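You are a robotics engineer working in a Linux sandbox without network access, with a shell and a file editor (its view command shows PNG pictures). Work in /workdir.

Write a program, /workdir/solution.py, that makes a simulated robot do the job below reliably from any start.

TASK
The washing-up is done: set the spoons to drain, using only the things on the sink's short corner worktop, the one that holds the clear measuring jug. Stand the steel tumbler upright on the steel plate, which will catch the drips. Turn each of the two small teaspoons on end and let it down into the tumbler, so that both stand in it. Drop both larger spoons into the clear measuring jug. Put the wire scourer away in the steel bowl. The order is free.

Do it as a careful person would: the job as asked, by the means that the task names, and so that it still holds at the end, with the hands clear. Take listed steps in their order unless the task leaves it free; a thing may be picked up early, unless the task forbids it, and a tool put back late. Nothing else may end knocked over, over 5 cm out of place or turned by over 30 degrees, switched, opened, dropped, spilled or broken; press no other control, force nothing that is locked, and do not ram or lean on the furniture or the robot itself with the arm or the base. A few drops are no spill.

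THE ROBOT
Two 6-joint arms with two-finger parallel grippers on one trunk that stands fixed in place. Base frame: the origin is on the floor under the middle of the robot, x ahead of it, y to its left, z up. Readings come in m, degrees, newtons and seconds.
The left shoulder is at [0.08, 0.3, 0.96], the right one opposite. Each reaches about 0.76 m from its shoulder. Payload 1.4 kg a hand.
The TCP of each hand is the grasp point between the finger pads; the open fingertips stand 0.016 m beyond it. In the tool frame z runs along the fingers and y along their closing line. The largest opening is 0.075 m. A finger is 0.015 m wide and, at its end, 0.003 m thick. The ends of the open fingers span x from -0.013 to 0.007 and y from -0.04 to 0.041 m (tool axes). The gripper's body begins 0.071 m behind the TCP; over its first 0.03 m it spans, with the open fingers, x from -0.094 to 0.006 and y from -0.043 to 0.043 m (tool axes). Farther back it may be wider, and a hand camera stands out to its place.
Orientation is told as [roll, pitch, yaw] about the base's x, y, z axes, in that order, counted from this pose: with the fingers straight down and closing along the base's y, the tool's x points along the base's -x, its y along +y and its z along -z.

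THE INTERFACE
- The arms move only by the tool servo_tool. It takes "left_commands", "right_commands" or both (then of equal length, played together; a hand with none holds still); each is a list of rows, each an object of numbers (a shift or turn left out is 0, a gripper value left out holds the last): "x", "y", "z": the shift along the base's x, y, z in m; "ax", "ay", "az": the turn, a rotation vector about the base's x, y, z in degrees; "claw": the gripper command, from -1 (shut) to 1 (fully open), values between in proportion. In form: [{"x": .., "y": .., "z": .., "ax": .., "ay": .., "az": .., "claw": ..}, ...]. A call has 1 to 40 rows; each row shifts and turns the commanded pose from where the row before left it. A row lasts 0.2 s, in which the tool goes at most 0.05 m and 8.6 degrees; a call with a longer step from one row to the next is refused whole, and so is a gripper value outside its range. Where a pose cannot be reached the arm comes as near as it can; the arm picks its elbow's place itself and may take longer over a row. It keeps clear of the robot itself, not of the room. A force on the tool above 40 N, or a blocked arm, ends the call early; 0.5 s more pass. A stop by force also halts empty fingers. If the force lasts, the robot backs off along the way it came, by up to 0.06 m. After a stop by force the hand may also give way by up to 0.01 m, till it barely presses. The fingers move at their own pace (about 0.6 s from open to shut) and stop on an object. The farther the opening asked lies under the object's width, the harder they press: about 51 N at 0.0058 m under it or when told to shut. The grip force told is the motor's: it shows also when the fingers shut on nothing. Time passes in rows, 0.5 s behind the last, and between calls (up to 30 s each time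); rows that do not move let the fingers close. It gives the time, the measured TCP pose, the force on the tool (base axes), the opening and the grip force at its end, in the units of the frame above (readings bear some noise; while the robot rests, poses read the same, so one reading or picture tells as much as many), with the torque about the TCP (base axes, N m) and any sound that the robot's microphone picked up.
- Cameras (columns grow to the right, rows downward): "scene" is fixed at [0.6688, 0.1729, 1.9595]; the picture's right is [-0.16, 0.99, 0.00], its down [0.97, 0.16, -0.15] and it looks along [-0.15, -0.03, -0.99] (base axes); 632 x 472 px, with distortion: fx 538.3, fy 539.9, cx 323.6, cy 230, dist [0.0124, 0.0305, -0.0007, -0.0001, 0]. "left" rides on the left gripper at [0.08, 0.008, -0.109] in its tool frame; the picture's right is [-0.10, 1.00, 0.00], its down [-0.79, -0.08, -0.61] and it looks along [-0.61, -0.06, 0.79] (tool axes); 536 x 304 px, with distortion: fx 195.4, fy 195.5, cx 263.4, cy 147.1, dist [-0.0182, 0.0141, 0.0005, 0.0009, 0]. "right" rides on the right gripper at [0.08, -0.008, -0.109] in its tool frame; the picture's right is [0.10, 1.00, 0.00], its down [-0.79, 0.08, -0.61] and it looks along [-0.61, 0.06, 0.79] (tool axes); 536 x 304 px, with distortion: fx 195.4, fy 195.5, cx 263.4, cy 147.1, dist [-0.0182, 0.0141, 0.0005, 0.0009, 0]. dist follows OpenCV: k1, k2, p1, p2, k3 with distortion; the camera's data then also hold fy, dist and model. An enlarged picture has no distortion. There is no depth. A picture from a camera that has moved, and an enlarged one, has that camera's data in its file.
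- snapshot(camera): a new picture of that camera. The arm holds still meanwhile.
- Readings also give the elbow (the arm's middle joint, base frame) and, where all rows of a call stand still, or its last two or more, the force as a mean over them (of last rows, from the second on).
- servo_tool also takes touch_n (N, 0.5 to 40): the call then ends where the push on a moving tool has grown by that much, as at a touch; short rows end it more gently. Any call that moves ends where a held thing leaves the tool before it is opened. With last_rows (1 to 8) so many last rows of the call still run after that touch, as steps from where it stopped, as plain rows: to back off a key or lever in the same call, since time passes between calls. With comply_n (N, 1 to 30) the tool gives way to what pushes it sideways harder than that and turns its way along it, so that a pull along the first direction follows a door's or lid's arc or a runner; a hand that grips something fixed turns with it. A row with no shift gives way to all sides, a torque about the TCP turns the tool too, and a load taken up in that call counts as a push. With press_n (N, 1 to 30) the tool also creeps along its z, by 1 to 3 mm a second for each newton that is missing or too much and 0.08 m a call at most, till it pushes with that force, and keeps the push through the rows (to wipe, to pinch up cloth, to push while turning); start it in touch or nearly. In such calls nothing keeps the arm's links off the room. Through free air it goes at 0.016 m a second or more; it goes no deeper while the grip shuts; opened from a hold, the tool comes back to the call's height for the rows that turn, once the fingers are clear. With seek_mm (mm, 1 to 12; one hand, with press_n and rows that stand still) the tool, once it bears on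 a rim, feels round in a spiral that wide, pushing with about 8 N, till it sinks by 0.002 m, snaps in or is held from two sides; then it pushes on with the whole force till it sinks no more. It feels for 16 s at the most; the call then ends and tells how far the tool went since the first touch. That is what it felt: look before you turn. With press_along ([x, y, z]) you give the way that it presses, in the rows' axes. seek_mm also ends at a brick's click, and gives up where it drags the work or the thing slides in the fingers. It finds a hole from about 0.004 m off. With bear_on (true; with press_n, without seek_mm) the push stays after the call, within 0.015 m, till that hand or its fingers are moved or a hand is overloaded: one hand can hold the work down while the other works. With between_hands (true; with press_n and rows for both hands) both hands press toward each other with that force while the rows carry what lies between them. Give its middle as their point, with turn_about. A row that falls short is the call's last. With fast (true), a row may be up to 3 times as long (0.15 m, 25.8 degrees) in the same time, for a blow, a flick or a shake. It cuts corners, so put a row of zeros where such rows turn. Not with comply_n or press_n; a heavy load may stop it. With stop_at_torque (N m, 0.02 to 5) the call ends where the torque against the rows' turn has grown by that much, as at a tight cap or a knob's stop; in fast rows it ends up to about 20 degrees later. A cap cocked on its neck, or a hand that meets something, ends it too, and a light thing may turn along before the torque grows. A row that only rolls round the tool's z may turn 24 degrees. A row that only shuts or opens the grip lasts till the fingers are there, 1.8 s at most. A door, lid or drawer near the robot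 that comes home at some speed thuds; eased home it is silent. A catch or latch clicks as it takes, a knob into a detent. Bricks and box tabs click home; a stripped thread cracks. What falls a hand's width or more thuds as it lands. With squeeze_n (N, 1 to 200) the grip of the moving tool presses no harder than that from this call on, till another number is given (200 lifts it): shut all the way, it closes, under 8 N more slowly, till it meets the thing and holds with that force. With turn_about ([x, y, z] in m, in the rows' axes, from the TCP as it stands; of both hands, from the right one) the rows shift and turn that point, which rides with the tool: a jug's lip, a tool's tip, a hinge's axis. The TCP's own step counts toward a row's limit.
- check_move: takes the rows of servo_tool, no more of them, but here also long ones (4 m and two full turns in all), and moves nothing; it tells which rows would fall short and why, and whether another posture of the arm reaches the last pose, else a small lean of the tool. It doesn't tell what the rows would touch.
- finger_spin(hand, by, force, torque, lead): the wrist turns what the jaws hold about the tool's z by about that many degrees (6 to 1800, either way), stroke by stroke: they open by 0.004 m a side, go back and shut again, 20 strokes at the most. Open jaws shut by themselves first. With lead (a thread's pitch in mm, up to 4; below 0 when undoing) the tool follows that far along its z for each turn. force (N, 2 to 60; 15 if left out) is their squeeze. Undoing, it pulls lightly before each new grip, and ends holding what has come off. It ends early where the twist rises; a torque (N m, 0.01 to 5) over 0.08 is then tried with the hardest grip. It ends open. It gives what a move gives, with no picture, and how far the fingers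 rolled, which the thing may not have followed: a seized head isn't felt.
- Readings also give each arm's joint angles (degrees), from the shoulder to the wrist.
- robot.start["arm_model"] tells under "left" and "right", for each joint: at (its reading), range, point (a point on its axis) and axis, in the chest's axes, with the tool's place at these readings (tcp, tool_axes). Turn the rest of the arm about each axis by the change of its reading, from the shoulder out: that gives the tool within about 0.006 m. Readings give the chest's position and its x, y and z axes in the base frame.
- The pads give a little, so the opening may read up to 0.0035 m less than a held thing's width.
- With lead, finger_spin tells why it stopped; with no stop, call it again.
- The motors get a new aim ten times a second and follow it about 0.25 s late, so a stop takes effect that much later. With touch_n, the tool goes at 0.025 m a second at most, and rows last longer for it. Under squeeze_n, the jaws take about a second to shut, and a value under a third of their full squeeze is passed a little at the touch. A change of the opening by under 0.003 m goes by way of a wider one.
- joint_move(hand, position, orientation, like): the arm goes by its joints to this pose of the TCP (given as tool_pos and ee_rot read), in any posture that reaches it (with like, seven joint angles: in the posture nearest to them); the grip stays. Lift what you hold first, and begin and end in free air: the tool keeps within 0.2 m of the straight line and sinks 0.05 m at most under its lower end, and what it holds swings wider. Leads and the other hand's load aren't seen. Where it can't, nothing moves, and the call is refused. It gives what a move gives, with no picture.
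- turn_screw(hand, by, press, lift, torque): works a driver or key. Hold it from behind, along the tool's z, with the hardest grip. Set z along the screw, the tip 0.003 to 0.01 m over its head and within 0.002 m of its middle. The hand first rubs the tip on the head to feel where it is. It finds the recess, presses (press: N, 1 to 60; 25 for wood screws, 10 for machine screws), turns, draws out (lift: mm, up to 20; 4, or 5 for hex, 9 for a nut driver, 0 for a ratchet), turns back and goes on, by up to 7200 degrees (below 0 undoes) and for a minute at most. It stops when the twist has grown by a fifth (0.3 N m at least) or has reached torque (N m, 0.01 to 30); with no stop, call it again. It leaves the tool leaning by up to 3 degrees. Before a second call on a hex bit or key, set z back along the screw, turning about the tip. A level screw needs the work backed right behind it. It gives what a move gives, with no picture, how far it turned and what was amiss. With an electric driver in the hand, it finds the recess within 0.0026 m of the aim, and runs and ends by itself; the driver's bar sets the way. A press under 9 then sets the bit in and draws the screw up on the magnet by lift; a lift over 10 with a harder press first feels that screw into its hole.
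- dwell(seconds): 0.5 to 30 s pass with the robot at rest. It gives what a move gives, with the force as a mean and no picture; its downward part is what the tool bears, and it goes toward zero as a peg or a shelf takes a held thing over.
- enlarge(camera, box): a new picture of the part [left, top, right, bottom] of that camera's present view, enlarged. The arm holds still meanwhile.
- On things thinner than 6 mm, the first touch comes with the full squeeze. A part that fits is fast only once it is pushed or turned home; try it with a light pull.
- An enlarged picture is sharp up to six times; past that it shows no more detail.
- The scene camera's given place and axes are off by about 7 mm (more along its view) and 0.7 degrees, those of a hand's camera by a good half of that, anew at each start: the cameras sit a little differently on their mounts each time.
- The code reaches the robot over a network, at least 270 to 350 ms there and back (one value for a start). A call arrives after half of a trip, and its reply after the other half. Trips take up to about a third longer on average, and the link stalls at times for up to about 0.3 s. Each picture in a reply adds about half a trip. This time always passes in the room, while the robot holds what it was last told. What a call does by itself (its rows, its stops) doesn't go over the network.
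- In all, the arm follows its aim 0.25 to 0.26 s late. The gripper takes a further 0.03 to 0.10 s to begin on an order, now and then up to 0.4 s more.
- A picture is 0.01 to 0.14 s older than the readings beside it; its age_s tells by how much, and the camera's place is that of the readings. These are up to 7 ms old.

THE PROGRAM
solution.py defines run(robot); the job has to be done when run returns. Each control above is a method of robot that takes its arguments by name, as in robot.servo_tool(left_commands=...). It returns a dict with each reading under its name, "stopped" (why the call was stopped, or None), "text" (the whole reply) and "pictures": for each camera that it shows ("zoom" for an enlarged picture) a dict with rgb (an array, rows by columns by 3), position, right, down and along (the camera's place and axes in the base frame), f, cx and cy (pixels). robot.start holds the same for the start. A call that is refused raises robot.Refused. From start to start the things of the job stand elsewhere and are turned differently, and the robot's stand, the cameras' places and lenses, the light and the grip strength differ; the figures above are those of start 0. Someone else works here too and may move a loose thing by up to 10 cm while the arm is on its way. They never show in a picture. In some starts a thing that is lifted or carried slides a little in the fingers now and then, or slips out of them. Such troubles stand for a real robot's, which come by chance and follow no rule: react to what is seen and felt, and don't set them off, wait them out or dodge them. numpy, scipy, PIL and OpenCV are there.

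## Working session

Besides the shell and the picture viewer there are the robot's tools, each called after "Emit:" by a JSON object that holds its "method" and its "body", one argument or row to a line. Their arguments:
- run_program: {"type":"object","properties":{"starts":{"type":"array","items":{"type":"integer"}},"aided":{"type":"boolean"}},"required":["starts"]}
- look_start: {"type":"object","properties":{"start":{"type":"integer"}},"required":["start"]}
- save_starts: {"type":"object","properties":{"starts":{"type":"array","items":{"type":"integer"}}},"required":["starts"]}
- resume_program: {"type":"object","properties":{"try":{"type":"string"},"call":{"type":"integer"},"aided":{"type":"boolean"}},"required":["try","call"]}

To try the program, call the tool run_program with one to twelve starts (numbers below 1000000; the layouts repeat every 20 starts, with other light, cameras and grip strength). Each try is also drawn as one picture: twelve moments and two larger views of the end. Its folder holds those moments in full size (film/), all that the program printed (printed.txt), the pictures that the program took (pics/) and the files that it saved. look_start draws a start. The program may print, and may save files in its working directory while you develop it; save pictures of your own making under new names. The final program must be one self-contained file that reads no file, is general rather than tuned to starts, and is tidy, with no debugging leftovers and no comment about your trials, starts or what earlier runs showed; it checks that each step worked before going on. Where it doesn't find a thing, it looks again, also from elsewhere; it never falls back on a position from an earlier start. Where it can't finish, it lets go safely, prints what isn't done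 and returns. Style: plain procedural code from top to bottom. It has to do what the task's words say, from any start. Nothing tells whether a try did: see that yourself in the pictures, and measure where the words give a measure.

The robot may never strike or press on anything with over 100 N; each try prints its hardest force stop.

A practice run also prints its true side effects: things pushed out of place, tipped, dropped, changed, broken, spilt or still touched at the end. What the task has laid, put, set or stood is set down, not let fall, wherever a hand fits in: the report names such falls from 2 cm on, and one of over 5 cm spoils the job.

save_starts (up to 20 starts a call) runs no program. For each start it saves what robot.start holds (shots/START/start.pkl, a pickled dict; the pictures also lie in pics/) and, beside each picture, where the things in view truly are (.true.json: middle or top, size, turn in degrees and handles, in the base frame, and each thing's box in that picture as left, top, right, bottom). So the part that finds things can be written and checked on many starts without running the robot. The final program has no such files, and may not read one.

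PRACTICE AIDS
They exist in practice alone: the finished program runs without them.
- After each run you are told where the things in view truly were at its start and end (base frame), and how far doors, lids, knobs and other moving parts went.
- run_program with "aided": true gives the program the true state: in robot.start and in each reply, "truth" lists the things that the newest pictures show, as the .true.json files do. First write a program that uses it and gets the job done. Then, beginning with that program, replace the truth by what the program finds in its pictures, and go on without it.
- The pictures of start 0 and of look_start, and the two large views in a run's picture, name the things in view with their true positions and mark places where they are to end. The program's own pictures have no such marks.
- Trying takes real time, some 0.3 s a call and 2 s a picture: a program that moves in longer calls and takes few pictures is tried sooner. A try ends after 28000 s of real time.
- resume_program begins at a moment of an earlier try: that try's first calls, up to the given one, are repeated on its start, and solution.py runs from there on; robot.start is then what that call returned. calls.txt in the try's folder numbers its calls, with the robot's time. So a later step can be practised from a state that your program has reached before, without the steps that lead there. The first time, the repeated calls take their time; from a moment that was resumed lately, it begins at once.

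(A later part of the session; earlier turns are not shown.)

```bash
cd /workdir && ls && wc -l src/*.py && cat src/10_base.py src/20_arm.py
```

```text
dev
pics
runs
shots
solution.py
src
start0
view
  115 src/10_base.py
  173 src/20_arm.py
  405 src/30_view.py
  126 src/40_sight.py
  291 src/50_plan.py
  242 src/60_job.py
 1352 total
"""Sets the spoons to drain.

The scene camera's enlarged pictures are joined into a top view of the worktop, in which the things are
found by their outlines. The hand cameras are located on that view by the worktop's speckle, and this
calibrates the arms. Grasps and releases are chosen for reach and clearance. Every round begins with a
new look, so whatever was moved or dropped meanwhile is dealt with where it then is.
"""
import itertools

import cv2
import numpy as np
from scipy.ndimage import map_coordinates
from scipy.optimize import least_squares
from scipy.spatial.transform import Rotation

# Lengths are in m and angles in radians. A pose is a pair (position, rotation matrix).
DEG = np.pi / 180
UP = np.array([0.0, 0.0, 1.0])
TOP = 0.82  # height of the worktop

# Round things: radius at the foot, radius at the rim, height, thickness of the floor.
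SHAPES = {
    "plate": (0.088, 0.105, 0.020, 0.004),
    "bowl": (0.038, 0.067, 0.051, 0.006),
    "jug": (0.048, 0.0605, 0.145, 0.006),
    "tumbler": (0.0285, 0.0345, 0.092, 0.004),
    "scourer": (0.034, 0.034, 0.035, 0.0),
}
# Spoons: length, and half width and height along it from the handle's end, as shares of the length.
LENGTHS = {"spoon": 0.189, "teaspoon": 0.140}
SPOON_WIDTH = ([0, 0.01, 0.03, 0.06, 0.2, 0.4, 0.62, 0.67, 0.70, 0.74, 0.79, 0.84, 0.90, 0.95, 0.98, 1],
               [0.005, 0.02, 0.032, 0.034, 0.031, 0.022, 0.0145, 0.017, 0.04, 0.075, 0.097, 0.103, 0.092, 0.065,
                0.04, 0.012])
SPOON_HEIGHT = ([0, 0.1, 0.2, 0.365, 0.5, 0.64, 0.7, 0.84, 1],
                [0.03, 0.015, 0.02, 0.05, 0.078, 0.098, 0.09, 0.065, 0.035])


# ---------------------------------------------------------------- geometry

def norm(v):
    return np.sqrt(np.einsum("...i,...i", v, v))


def unit(v):
    return v / (norm(v)[..., None] + 1e-12)


def vector(*parts):
    return np.stack(np.broadcast_arrays(*parts), -1).astype(float)


def level(angle):
    """The horizontal direction at this angle."""
    return vector(np.cos(angle), np.sin(angle), 0.0)


def bearing(v):
    return np.arctan2(v[..., 1], v[..., 0])


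def combinations(*choices):
    """One array for each of the choices, holding all their combinations."""
    return np.array(list(itertools.product(*choices)), float).T


def about(axis, angle):
    """Rotations about the x, y or z axis (0, 1, 2)."""
    i, j = (axis + 1) % 3, (axis + 2) % 3
    R = np.zeros(np.shape(angle) + (3, 3))
    R[..., axis, axis] = 1
    R[..., i, i] = R[..., j, j] = np.cos(angle)
    R[..., j, i] = np.sin(angle)
    R[..., i, j] = -np.sin(angle)
    return R


def turn(rotation_vector):
    return Rotation.from_rotvec(rotation_vector).as_matrix()


def turn_of(R):
    return Rotation.from_matrix(R).as_rotvec()


def back(R):
    return np.swapaxes(R, -1, -2)


def attitude(heading, pitch, roll=0.0):
    """The tool pointing along the heading and by pitch below the horizontal."""
    return about(2, heading) @ about(1, np.pi / 2 + pitch) @ about(2, roll)


def camera_axes(picture):
    u, _, v = np.linalg.svd(np.array([picture["right"], picture["down"], picture["along"]]).T)
    return u @ v


def posed(picture, position, axes):
    """The same picture, taken from another place."""
    return dict(picture, position=position, right=axes[:, 0], down=axes[:, 1], along=axes[:, 2])


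def project(picture, points):
    """Columns and rows at which the points show."""
    rel = points - picture["position"]
    depth = np.maximum(rel @ picture["along"], 1e-3)
    x, y = np.clip(rel @ picture["right"] / depth, -3, 3), np.clip(rel @ picture["down"] / depth, -3, 3)
    k1, k2, p1, p2, k3 = picture.get("dist", np.zeros(5))
    r2 = x * x + y * y
    gain = 1 + r2 * (k1 + r2 * (k2 + r2 * k3))
    x, y = x * gain + 2 * p1 * x * y + p2 * (r2 + 2 * x * x), y * gain + p1 * (r2 + 2 * y * y) + 2 * p2 * x * y
    return vector(picture["f"] * x + picture["cx"], picture.get("fy", picture["f"]) * y + picture["cy"])


# ---------------------------------------------------------------- the arms

SHOULDERS = {"left": np.array([0.06, 0.3, 0.96]), "right": np.array([0.06, -0.3, 0.96])}
UPPER_ARM, FOREARM, WRIST, HAND = np.array([[0, 0, 0.264], [-0.06, 0, 0.245], [0, 0, 0.0739], [0.044, 0, 0.1664]])
JOINT_RANGES = np.array([[-85, -80, 24, -80, -78, -108], [85, 112, 168, 80, 78, 108]]) * DEG
WIDEST = 0.075
# How far the true arm may differ from its readings: the joints' zeros, the wrist's sag, the tool's shift and
# turn, and the shift, turn and scale of the top view about its middle.
ERROR_SIZES = np.r_[np.array([1, 1, 1.5, 5, 1, 4, 0.6]) * DEG, [0.008] * 3, [0.007] * 3, [0.025] * 3, [0.012] * 3, 0.01]
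MIDDLE = np.array([0.5, 0.2, TOP])


def links(side, q):
    """The places of the elbow, the wrist and the wrist's motor, and the tool's pose, for joint angles."""
    swing = about(2, q[..., 0])
    upper, fore, wrist = (swing @ about(1, q[..., 1:end].sum(-1)) for end in (2, 3, 4))
    hand = wrist @ about(0, -q[..., 4]) @ about(2, q[..., 5])
    elbow = SHOULDERS[side] + swing @ [0.02, 0, 0] + upper @ UPPER_ARM
    knuckle = elbow + fore @ FOREARM
    motor = knuckle + wrist @ (WRIST - [0.068, 0, 0])
    return np.stack([elbow, knuckle, motor], -2), (knuckle + wrist @ WRIST + hand @ HAND, hand)


def solve_joints(side, pose):
    """Joint angles for a pose; out of reach they come with the elbow stretched beyond its range."""
    position, R = pose
    wrist = position - R @ HAND - SHOULDERS[side]
    swing = bearing(wrist)
    local = about(2, -swing) @ R
    pitch = np.arctan2(local[..., 0, 2], local[..., 2, 2]) % (2 * np.pi)
    out, up = norm(wrist[..., :2]) - 0.02 - WRIST[2] * np.sin(pitch), wrist[..., 2] - WRIST[2] * np.cos(pitch)
    a, b = norm(UPPER_ARM), norm(FOREARM)
    bend = np.arccos(np.clip((out ** 2 + up ** 2 - a ** 2 - b ** 2) / (2 * a * b), -1, 1))
    lean = np.arctan2(out, up) - np.arctan2(b * np.sin(bend), a + b * np.cos(bend))
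    elbow = bend + np.arctan2(-FOREARM[0], FOREARM[2])
    return vector(swing, lean, elbow, pitch - lean - elbow, np.arcsin(np.clip(local[..., 1, 2], -1, 1)),
                  np.arctan2(local[..., 1, 0], local[..., 1, 1]))


def spare_range(q):
    """The angle by which the joint nearest to its limit is short of it."""
    return np.minimum(q - JOINT_RANGES[0], JOINT_RANGES[1] - q).min(-1)


def joint_errors(errors, q):
    return errors[:6] + errors[6] * np.sin(q[..., 1:4].sum(-1, keepdims=True)) * np.eye(6)[3]


def pose_at(arm, q):
    """Where the tool is in the top view's frame when the joints read q."""
    errors = arm["errors"]
    position, R = links(arm["side"], q + joint_errors(errors, q))[1]
    tilt = turn(errors[16:19])
    position = MIDDLE + errors[13:16] + (1 + errors[19]) * (position + R @ errors[7:10] - MIDDLE) @ tilt.T
    return position, tilt @ R @ turn(errors[10:13])


def camera_at(arm, q):
    position, R = pose_at(arm, q)
    return position + (1 + arm["errors"][19]) * R @ arm["mount"][0], R @ arm["mount"][1]


def joints_for(arm, pose):
    """The inverse of pose_at."""
    errors = arm["errors"]
    tilt = turn(errors[16:19])
    R = tilt.T @ pose[1] @ turn(errors[10:13]).T
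    position = MIDDLE + (pose[0] - MIDDLE - errors[13:16]) @ tilt / (1 + errors[19]) - R @ errors[7:10]
    q = solve_joints(arm["side"], (position, R))
    return q - joint_errors(errors, q)


def tool_pose(arm):
    return pose_at(arm, arm["joints"])


def read_pose(reply, side):
    R = Rotation.from_euler("xyz", reply[side + "_ee_rot"], degrees=True).as_matrix() @ about(1, np.pi)
    return np.array(reply[side + "_tool_pos"]), R


def read_arm(arm, reply):
    """The joint angles are worked out from the tool's pose, which is told more finely."""
    arm["joints"] = solve_joints(arm["side"], read_pose(reply, arm["side"]))
    arm["opening"] = reply[arm["side"] + "_gripper_width"]


def make_arm(robot, side):
    arm = {"robot": robot, "side": side, "errors": np.zeros(len(ERROR_SIZES)), "sightings": []}
    read_arm(arm, robot.start)
    arm["aim"] = arm["joints"]
    picture, (position, R) = robot.start["pictures"][side], read_pose(robot.start, side)
    arm["mount"] = (R.T @ (picture["position"] - position), R.T @ camera_axes(picture))
    return arm


def around_shoulder(arm, heading, distance, height, pitch, roll=0.0):
    """A pose that points away from the shoulder; its angles are given in degrees."""
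    position = SHOULDERS[arm["side"]] + distance * level(heading * DEG)
    return np.r_[position[:2], height], attitude(heading * DEG, pitch * DEG, roll * DEG)


# ---------------------------------------------------------------- moving

FAST, STEADY, SLOW = 0.04, 0.024, 0.008  # the longest step of a row
# The least by which each joint trails its aim when it turns forward and backward.
LAG = np.array([[0.1, 0.55, -0.1, 0.3, 0.2, 0.25], [0, -0.55, -0.4, -0.1, -0.25, -0.15]]) * DEG


def servo(arm, rows):
    """Plays rows. A call that is refused or cut short raises RuntimeError."""
    for first in range(0, len(rows), 40):
        try:
            reply = arm["robot"].servo_tool(**{arm["side"] + "_commands": rows[first:first + 40]})
        except arm["robot"].Refused as refusal:
            reply = dict(arm["robot"].dwell(seconds=0.5), stopped=refusal)
        read_arm(arm, reply)
        if reply["stopped"]:
            arm["aim"] = arm["joints"]
            raise RuntimeError(f"the {arm['side']} arm stopped: {reply['stopped']}")


def steps_of(arm, path):
    """The shifts and turns of the tool from each point of a path of joint angles to the next."""
    positions, R = links(arm["side"], path)[1]
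    return np.diff(positions, axis=0), turn_of(R[1:] @ back(R[:-1]))


def follow(arm, path, step):
    """Moves the aim along a path of joint angles, starting and ending softly."""
    path = np.vstack([arm["aim"], path])
    shifts, turns = steps_of(arm, path)
    done = np.r_[0, np.cumsum(np.maximum(norm(shifts) / step, norm(turns) / min(7.5 * DEG, step / 0.2)) + 1e-6)]
    time = np.linspace(0, 1, int(1.3 * done[-1]) + 2)
    share = 0.5 * time + 0.5 * time ** 2 * (3 - 2 * time)
    shifts, turns = steps_of(arm, vector(*(np.interp(share * done[-1], done, angles) for angles in path.T)))
    arm["aim"] = path[-1]
    servo(arm, [dict(zip(("x", "y", "z", "ax", "ay", "az"), row)) for row in np.c_[shifts, turns / DEG].tolist()])


def set_opening(arm, opening):
    servo(arm, [{"claw": float(2 * opening / WIDEST - 1)}, {}, {}])


def through(*stations, count=24):
    """A path of joint angles with straight stretches between the stations."""
    return np.vstack([np.linspace(a, b, count) for a, b in zip(stations, stations[1:])])


def straight(start, end, count=12):
    """Poses on the straight line between two poses, or between each pair of many."""
    share = np.linspace(0, 1, count).reshape((-1,) + (1,) * start[0].ndim)
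    turns = share * turn_of(end[1] @ back(start[1]))
    return (start[0] + share * (end[0] - start[0]),
            turn(turns.reshape(-1, 3)).reshape(turns.shape + (3,)) @ start[1])


def slide_to(arm, pose, step):
    """Moves the tool straight to a pose, allowing for the joints' lag behind their aim."""
    path = joints_for(arm, straight(tool_pose(arm), pose))
    if spare_range(path[-1]) < -4 * DEG:
        raise RuntimeError("a pose is out of reach")
    lag, way = arm["aim"] - arm["joints"], path[-1] - path[len(path) // 2]
    lag = np.select([way > 0.05 * DEG, way < -0.05 * DEG], [np.maximum(lag, LAG[0]), np.minimum(lag, LAG[1])], lag)
    follow(arm, path + np.clip(lag, -2.5 * DEG, 2.5 * DEG), step)


def settle(arm, pose, tolerance, tries=4):
    """Corrects the aim until the tool is at the pose, within a tolerance along each of the tool's axes."""
    for _ in range(tries):
        if np.all(np.abs((pose[0] - tool_pose(arm)[0]) @ pose[1]) < tolerance):
            break
        slide_to(arm, pose, SLOW)
```

```bash
cd /workdir && cat src/30_view.py
```

```text
# ---------------------------------------------------------------- top views

CELL = 0.001
CORNER = np.array([0.15, -0.25])
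GRID = vector(CORNER[0] + CELL * np.arange(860)[:, None], CORNER[1] + CELL * np.arange(980), TOP)


def blur(image, sigma):
    return cv2.GaussianBlur(image.astype(np.float32), (0, 0), sigma)


def blur_where(image, mask, sigma):
    return blur(image * mask, sigma) / (blur(mask, sigma) + 1e-4)


def shrink(mask, cells):
    return cv2.erode(mask.astype(np.uint8), np.ones((2 * cells + 1,) * 2, np.uint8)) > 0


def rectify(picture, usable=None):
    """The picture's log brightness on the worktop's plane, and where it has any."""
    light = np.log(picture["rgb"].mean(2, dtype=np.float32) + 10)
    inside = np.zeros(light.shape, np.uint8)
    inside[2:-2, 2:-2] = 1 if usable is None else usable[2:-2, 2:-2]
    where = project(picture, GRID).astype(np.float32)
    return cv2.remap(light, where, None, cv2.INTER_CUBIC), cv2.remap(inside, where, None, cv2.INTER_NEAREST) > 0


def make_view(eye, light, seen):
    """A top view: brightness, its edges and thin bright lines (both up to 1 in length), and where they are known.

    An edge points up the slope. A line is given by its normal, with the angle doubled.
    """
    smooth = blur_where(light, seen, 0.9)
    slope = np.dstack(np.gradient(smooth))
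    (xx, xy), (_, yy) = np.gradient(slope[..., 0]), np.gradient(slope[..., 1])
    seen, bend = shrink(seen, 2), np.dstack([yy - xx, -2 * xy])
    return {"eye": np.array(eye), "light": light, "seen": seen,
            "edges": slope / (norm(slope)[..., None] + 0.06) * seen[..., None],
            "lines": bend / (norm(bend)[..., None] + 0.008) * seen[..., None]}


def join_views(overview, tiles):
    """One top view from enlarged pictures, each brought to the overview's exposure."""
    base, seen = rectify(overview)
    light = base.copy()
    for tile in tiles:
        part, inside = rectify(tile)
        inside &= seen
        part += blur_where(base - blur(part, 1.0), shrink(inside, 3), 14)
        light[inside] = part[inside]
    return make_view(overview["position"], light, seen)


def flatten(view, points):
    """The cells of the view at which points above the worktop show."""
    eye = view["eye"]
    spread = (eye[2] - TOP) / np.maximum(eye[2] - points[..., 2:], 1e-3)
    return (eye[:2] + (points[..., :2] - eye[:2]) * spread - CORNER) / CELL


def raise_to(view, cells, height):
    """The points at this height that show at these cells."""
    eye = view["eye"]
    xy = eye[:2] + (CORNER + cells * CELL - eye[:2]) * (eye[2] - height) / (eye[2] - TOP)
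    return vector(xy[..., 0], xy[..., 1], height)


def look_up(image, cells):
    return map_coordinates(image, np.moveaxis(cells, -1, 0), output=np.float32, order=1)


# ---------------------------------------------------------------- finding things

LEAST_SCORES = {"plate": 0.5, "bowl": 0.5, "jug": 0.42, "scourer": 0.4, "tumbler": 0.48, "spoon": 0.38, "teaspoon": 0.38}
SPOON_BOWL = np.abs(np.arange(80) - 39.5) < 16  # the bowl's points in a spoon's outline
AROUND = level(np.linspace(0, 2 * np.pi, 96, endpoint=False))[:, :2]


def outward(loop):
    """Outward normals of an anticlockwise loop."""
    along = unit(np.roll(loop, -1, -2) - np.roll(loop, 1, -2))
    return vector(along[..., 1], -along[..., 0])


def doubled(v):
    """Directions with their angles doubled, so that opposite ones become equal."""
    return np.stack([v[..., 0] ** 2 - v[..., 1] ** 2, 2 * v[..., 0] * v[..., 1]], -1)


def agreement(field, loop, directions):
    return sum(look_up(field[..., k], loop) * directions[..., k] for k in (0, 1))


def contrast(view, loop):
    """For each point of a loop of cells, how clearly the view gets darker outward (-1 to 1)."""
    return agreement(view["edges"], loop, -outward(loop))


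def ring(centre, radius, count=72):
    return centre[..., None, :] + radius * level(np.linspace(0, 2 * np.pi, count, endpoint=False))


def spoon_points(kind, share, side=0.0, face_down=False):
    """Points of a spoon in its own frame: x from its middle toward the bowl, z above the worktop."""
    width, height = np.interp(share, *SPOON_WIDTH), np.interp(share, *SPOON_HEIGHT)
    if face_down:
        width, height = np.minimum(width, 0.88 * width + 0.004), 0.072 + 0.053 * share - height
    return LENGTHS[kind] * vector(share - 0.5, side * width, height)


def spoon_outline(spoon):
    """Points round a lying spoon, or round each of many."""
    share = np.r_[0, 0.012, np.linspace(0.03, 0.66, 22), np.linspace(0.69, 0.97, 14), 0.985, 1]
    loop = np.vstack([spoon_points(spoon["kind"], share[::-side], side, spoon["face_down"]) for side in (-1, 1)])
    return spoon["at"][..., None, :] + loop @ back(about(2, spoon["yaw"]))


def spoon_match(view, spoon):
    """How clearly each point of a spoon's outline shows, and whether it is in view.

    Off the dark worktop a spoon may be darker than what is round it.
    """
    loop = flatten(view, spoon_outline(spoon))
    match = contrast(view, loop)
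    if "light_ground" in view:
        match = np.where(look_up(view["light_ground"], loop) > 0.5, 0.8 * np.abs(match), match)
    return match, look_up(view["seen"], loop)


def spoon_score(view, spoon):
    """Both the bowl and the handle have to match."""
    match, seen = spoon_match(view, spoon)
    parts = [match[..., part].sum(-1) / np.maximum(seen[..., part].sum(-1), 16) for part in (SPOON_BOWL, ~SPOON_BOWL)]
    return (np.mean(parts, 0) + np.min(parts, 0)) / 2


def vessel_outline(view, kind, place, foot):
    """The cells round an upright vessel at (x, y, scale): its rim, and the jug's foot where that sticks out."""
    foot_radius, rim_radius, height, _ = SHAPES[kind]
    base, rim = (flatten(view, ring(vector(place[..., 0], place[..., 1], foot + z), radius * place[..., 2, None, None], 96))
                 for radius, z in ((foot_radius, 0), (rim_radius, height)))
    sticks_out = np.sum((base - rim) * AROUND, -1, keepdims=True) > 0
    return np.where(sticks_out & (kind == "jug"), base, rim)


def vessel_match(view, kind, outline):
    """How clearly each point of a vessel's outline shows. The tumbler's rim is a thin bright line."""
    if kind == "tumbler":
        return agreement(view["lines"], outline, doubled(AROUND))
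    match = agreement(view["edges"], outline, -AROUND)
    return np.maximum(match, -0.5 * match)


def vessel_score(view, kind, place, foot):
    outline = vessel_outline(view, kind, place, foot)
    return vessel_match(view, kind, outline).sum(-1) / np.maximum(look_up(view["seen"], outline).sum(-1), 50)


def climb(score, place, steps):
    """Searches round a place in finer and finer steps; gives the best place and its score."""
    offsets = combinations(*[np.arange(-2, 3)] * len(steps)).T * steps
    for scale in (1, 0.5, 0.25):
        trials = place + offsets * scale
        values = score(trials)
        place = trials[np.argmax(values)]
    return place, float(values.max())


def cell_points(view, height):
    """For each cell, the point at this height that shows there."""
    return raise_to(view, (GRID[..., :2] - CORNER) / CELL, height)


def sweep(field, loop, directions):
    """The mean agreement of a field with directions along a loop round (0, 0), for the loop shifted to each cell."""
    cells = np.rint(loop).astype(int)
    reach = np.abs(cells).max()
    kernel = np.zeros((2 * reach + 1, 2 * reach + 1, 2), np.float32)
    np.add.at(kernel, tuple((cells + reach).T), directions / len(loop))
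    return sum(cv2.filter2D(field[..., k], -1, kernel[..., k], borderType=cv2.BORDER_CONSTANT) for k in (0, 1))


def peaks(values, count, apart):
    """Indices of the highest values, each some cells from the others."""
    values, found = values.copy(), []
    for _ in range(count):
        i, j = np.unravel_index(np.argmax(values), values.shape)
        if values[i, j] <= 0:
            break
        found.append((i, j))
        values[max(i - apart, 0):i + apart + 1, max(j - apart, 0):j + apart + 1] = 0
    return found


def covered(view, points, cells=4):
    """The cells on and near the convex shape that the points span."""
    mask = np.zeros(GRID.shape[:2], np.uint8)
    hull = cv2.convexHull(np.clip(flatten(view, points.reshape(-1, 3)), -3000, 3000)[:, ::-1].astype(np.int32))
    cv2.fillConvexPoly(mask, hull, 1)
    cv2.polylines(mask, [hull], True, 1, 2 * cells + 1)
    return mask > 0


def without(view, mask):
    keep = ~mask[..., None]
    return dict(view, edges=view["edges"] * keep, lines=view["lines"] * keep, seen=view["seen"] & ~mask)


def silhouette(view, thing):
    """The cells that a thing covers."""
    kind, at = thing["kind"], thing["at"]
    if kind in LENGTHS:
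        return covered(view, spoon_outline(thing)[SPOON_BOWL], 3) | covered(view, spoon_outline(thing)[~SPOON_BOWL], 3)
    foot_radius, rim_radius, height, _ = SHAPES[kind]
    mask = covered(view, np.array([ring(at, foot_radius), ring(at + height * UP, rim_radius)]))
    if kind == "jug":
        for low, high in (((0.05, -0.014, 0.03), (0.103, 0.014, 0.135)), ((-0.073, -0.02, 0.12), (-0.04, 0.02, 0.145))):
            mask |= covered(view, at + combinations(*zip(low, high)).T @ about(2, thing["yaw"]).T)
    return mask


def find_bounds(view):
    """The wall on the left, the worktop's front edge and the sink's rim on the right, each as a line."""
    bounds = {}
    for name, axis, sign, places, span in (("wall", 1, 1, (0.4, 0.71), (0.35, 0.9)),
                                           ("front", 0, -1, (0.17, 0.45), (-0.1, 0.45)),
                                           ("sink", 1, -1, (-0.24, 0.1), (0.45, 0.85))):
        place, slope = combinations(np.arange(*places, CELL), np.arange(-0.03, 0.031, 0.005))
        along = np.arange(*span, 0.005)
        across = place[:, None] + slope[:, None] * along
        cells = (vector(*((across, along) if axis == 0 else (along, across))) - CORNER) / CELL
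        step = 6 * np.eye(2)[axis]
        rise = sign * (look_up(view["light"], cells + step) - look_up(view["light"], cells - step))
        values = (sign * look_up(view["edges"][..., axis], cells) * np.clip(rise, 0, 0.8)).mean(1)
        if name == "sink":
            values *= place > place[values > 0.6 * values.max()].max() - 0.015
        bounds[name] = (place[np.argmax(values)], slope[np.argmax(values)])
    return bounds


def inside_by(bounds, name, points):
    """How far points lie on the worktop's side of one of its bounds."""
    place, slope = bounds[name]
    x, y = points[..., 0], points[..., 1]
    return place + slope * x - y if name == "wall" else x - place - slope * y if name == "front" else y - place - slope * x


def on_worktop(bounds, points, margin):
    return np.all([inside_by(bounds, name, points) > margin for name in bounds], axis=0)


def find_vessel(view, bounds, kind, foot=TOP, near=None, radius=0.0):
    """The best match for an upright vessel, anywhere or near a point."""
    rim = vessel_outline(view, kind, np.r_[view["eye"][:2], 1], foot)
    points = cell_points(view, foot + SHAPES[kind][2])
    allowed = on_worktop(bounds, points, SHAPES[kind][0] - 0.02)
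    if near is not None:
        allowed &= norm(points[..., :2] - near[:2]) < radius
    values = sweep(view["lines"] if kind == "tumbler" else doubled(view["edges"]), rim - rim.mean(0), doubled(AROUND))
    best = {"kind": kind, "at": np.zeros(3), "yaw": 0.0, "score": 0.0}
    for index in peaks(values * allowed, 8, 3):
        place, score = climb(lambda p: vessel_score(view, kind, p, foot), np.r_[points[index][:2], 1], [0.0012, 0.0012, 0.012])
        if score > best["score"]:
            best.update(at=np.r_[place[:2], foot], scale=place[2], score=score)
    if kind == "jug":
        best["yaw"] = find_handle(view, best)
    return best


def find_handle(view, jug):
    """The direction of the jug's handle, by its two sides and the spout opposite."""
    def sides(loop):
        match = contrast(view, flatten(view, jug["at"] + loop @ back(about(2, yaw))))
        return vector(match[:, 1:11].mean(1), match[:, 13:23].mean(1))

    yaw = np.arange(0, 360, 2) * DEG
    reach, side = np.linspace(0.064, 0.098, 12), np.linspace(0.032, -0.032, 24)
    handle = np.max([sides(np.vstack([vector(reach, -half, 0.125), vector(reach[::-1], half, 0.125)]))
                     for half in (0.0095, 0.011, 0.0125)], 0)
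    spout = sides(vector(-0.072 + 0.68 * np.abs(side), side, SHAPES["jug"][2]))
    return yaw[np.argmax(handle.sum(1) + handle.min(1) + np.abs(spout).mean(1))]


def find_bowl(view, bounds):
    """The rims of bowl and jug look equally wide from above, but the bowl's is sharper and its inside brighter."""
    def likeness(thing):
        inside = covered(view, ring(thing["at"] + SHAPES["bowl"][2] * UP, 0.9 * SHAPES["bowl"][1]), 0)
        return thing["score"] + 0.5 * view["light"][inside].mean() if thing["score"] > LEAST_SCORES["bowl"] else 0

    first = find_vessel(view, bounds, "bowl")
    return max(first, find_vessel(without(view, silhouette(view, first)), bounds, "bowl"), key=likeness)


def wires(view):
    """For each cell, how clearly strong edges run in all directions round it."""
    ex, ey = view["edges"][..., 0], view["edges"][..., 1]
    xx, yy, xy = blur(ex * ex, 3), blur(ey * ey, 3), blur(ex * ey, 3)
    return np.clip(((xx + yy) / 2 - np.sqrt((xx - yy) ** 2 / 4 + xy ** 2) - 0.05) / 0.11, 0, 1)


def find_scourer(view, bounds):
    """The scourer is a round patch of wires."""
    distance = norm(vector(np.arange(-46, 47)[:, None], np.arange(-46, 47))) * CELL
    body, around = (distance > 0.012) & (distance < 0.035), (distance > 0.038) & (distance < 0.046)
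    values = cv2.filter2D(wires(view), -1, (body / body.sum() - 0.7 * around / around.sum()).astype(np.float32))
    points = cell_points(view, TOP + 0.02)
    values *= on_worktop(bounds, points, -0.01)
    index = np.unravel_index(np.argmax(values), values.shape)
    return {"kind": "scourer", "at": np.r_[points[index][:2], TOP], "yaw": 0.0, "score": float(values[index])}


def fit_spoon(view, kind, oval, face_down):
    """The best match for a spoon whose bowl is near a point."""
    def spoon_at(place):
        middle = vector(place[..., 0], place[..., 1], TOP) - 0.34 * LENGTHS[kind] * level(place[..., 2])
        return {"kind": kind, "at": middle, "yaw": place[..., 2], "face_down": face_down}

    place = np.r_[oval[:2], 0]
    for shifts, turns in (([0], np.arange(0, 360, 2)), (np.arange(-0.004, 0.005, 0.002), np.arange(-8, 9))):
        places = place + combinations(shifts, shifts, turns * DEG).T
        place = places[np.argmax(spoon_score(view, spoon_at(places)))]
    place, score = climb(lambda p: spoon_score(view, spoon_at(p)), place, [0.001, 0.001, 0.5 * DEG])
    return dict(spoon_at(place), score=score)


def handle_runs_on(view, spoon):
    """Whether two straight edges go on past the end of the handle, as on a longer spoon."""
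    sides, across, along = np.array([-1, 1])[:, None, None], np.arange(0.001, 0.011, CELL)[:, None], np.linspace(0.005, 0.03, 12)
    axes = about(2, spoon["yaw"])
    cells = flatten(view, spoon["at"] + vector(-LENGTHS[spoon["kind"]] / 2 - along, sides * across, 0.005) @ axes.T)
    return agreement(view["edges"], cells, -sides[..., None] * axes[:2, 1]).mean(-1).max(-1).min() > 0.4


def find_spoons(view, bounds, dropped):
    """The spoons that lie flat, best first: ovals are looked for, then a handle on each."""
    edges = cv2.resize(view["edges"], None, fx=0.5, fy=0.5, interpolation=cv2.INTER_AREA)
    points, found, spoons = cell_points(view, TOP + 0.01)[::2, ::2], [], []
    for kind, face_down in itertools.product(LENGTHS, {False, dropped}):
        half_axes = np.array([0.16, 0.103]) * LENGTHS[kind] * (0.93 if face_down else 1)
        ovals = [AROUND[::2] * half_axes / CELL / 2 @ about(2, yaw)[:2, :2].T for yaw in np.arange(0, 180, 20) * DEG]
        values = np.max([sweep(edges, oval, -outward(oval)) for oval in ovals], 0) * on_worktop(bounds, points, -0.04)
        found += [fit_spoon(view, kind, points[index], face_down) for index in peaks(values, 12, 5)]
    for spoon in sorted(found, key=lambda thing: -thing["score"]):
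        if (spoon_score(view, spoon) > LEAST_SCORES[spoon["kind"]] and on_worktop(bounds, spoon["at"], 0.014)
                and not (spoon["kind"] == "teaspoon" and handle_runs_on(view, spoon))):
            spoons.append(spoon)
            view = dict(view, edges=view["edges"] * ~silhouette(view, spoon)[..., None])
    return spoons


def things_of(scene, *kinds):
    return [thing for thing in scene["things"] if thing["kind"] in kinds]


def apart_from(scene, thing):
    return dict(scene, things=[other for other in scene["things"] if other is not thing])


def unexplained(view, scene, *spared):
    """The view with the known things blanked out, but for some kinds."""
    masks = [silhouette(view, thing) for thing in scene["things"] if thing["kind"] not in spared]
    return without(view, np.any(masks, 0)) if masks else view


def lacking(scene):
    """The kinds of which a thing is neither seen nor known to be put away."""
    return [kind for kind in LEAST_SCORES
            if len(things_of(scene, kind)) + scene["put away"].get(kind, 0) < (2 if kind in LENGTHS else 1)]


def find_things(view, scene):
    """Adds the things that a top view shows and the scene lacks."""
    bounds = scene["bounds"]
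    for kind in [kind for kind in SHAPES if kind in lacking(scene)]:
        rest = unexplained(view, scene, *{"scourer": ("plate", "bowl"), "tumbler": ("plate",)}.get(kind, ()))
        thing = (find_scourer(rest, bounds) if kind == "scourer" else find_bowl(rest, bounds) if kind == "bowl"
                 else find_vessel(rest, bounds, kind))
        if thing["score"] > LEAST_SCORES[kind]:
            scene["things"].append(thing)
    light_ground = [~on_worktop(bounds, GRID, 0.0)] + [silhouette(view, plate) for plate in things_of(scene, "plate")]
    rest = dict(unexplained(view, scene, "plate"), light_ground=np.any(light_ground, 0))
    for spoon in find_spoons(rest, bounds, bool(scene["failed"])):
        if len(things_of(scene, spoon["kind"])) < 2:
            scene["things"].append(spoon)


def presence(view, thing):
    """How clearly a thing shows where it is expected. The arm may hide two thirds of a vessel's rim."""
    kind, at = thing["kind"], thing["at"]
    if kind in LENGTHS:
        match, seen = spoon_match(view, thing)
        return (match.sum() + 2) / (seen.sum() + 4)
    if kind == "scourer":
        spot = covered(view, ring(at + 0.025 * UP, 0.022), 0) & view["seen"]
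        return (wires(view)[spot].sum() + 100) / (spot.sum() + 200)
    match = vessel_match(view, kind, vessel_outline(view, kind, np.r_[at[:2], thing["scale"]], at[2]))
    return np.convolve(np.tile(match, 2), np.full(32, 1 / 32)).max()


def change_in(view, earlier, vessel):
    """The area in which the vessel looks different than in an earlier view."""
    _, rim, height, _ = SHAPES[vessel["kind"]]
    mouth = covered(view, ring(vessel["at"] + height * UP, rim))
    return np.sum(norm(view["edges"] - earlier["edges"])[mouth] > 0.6) * CELL ** 2
```

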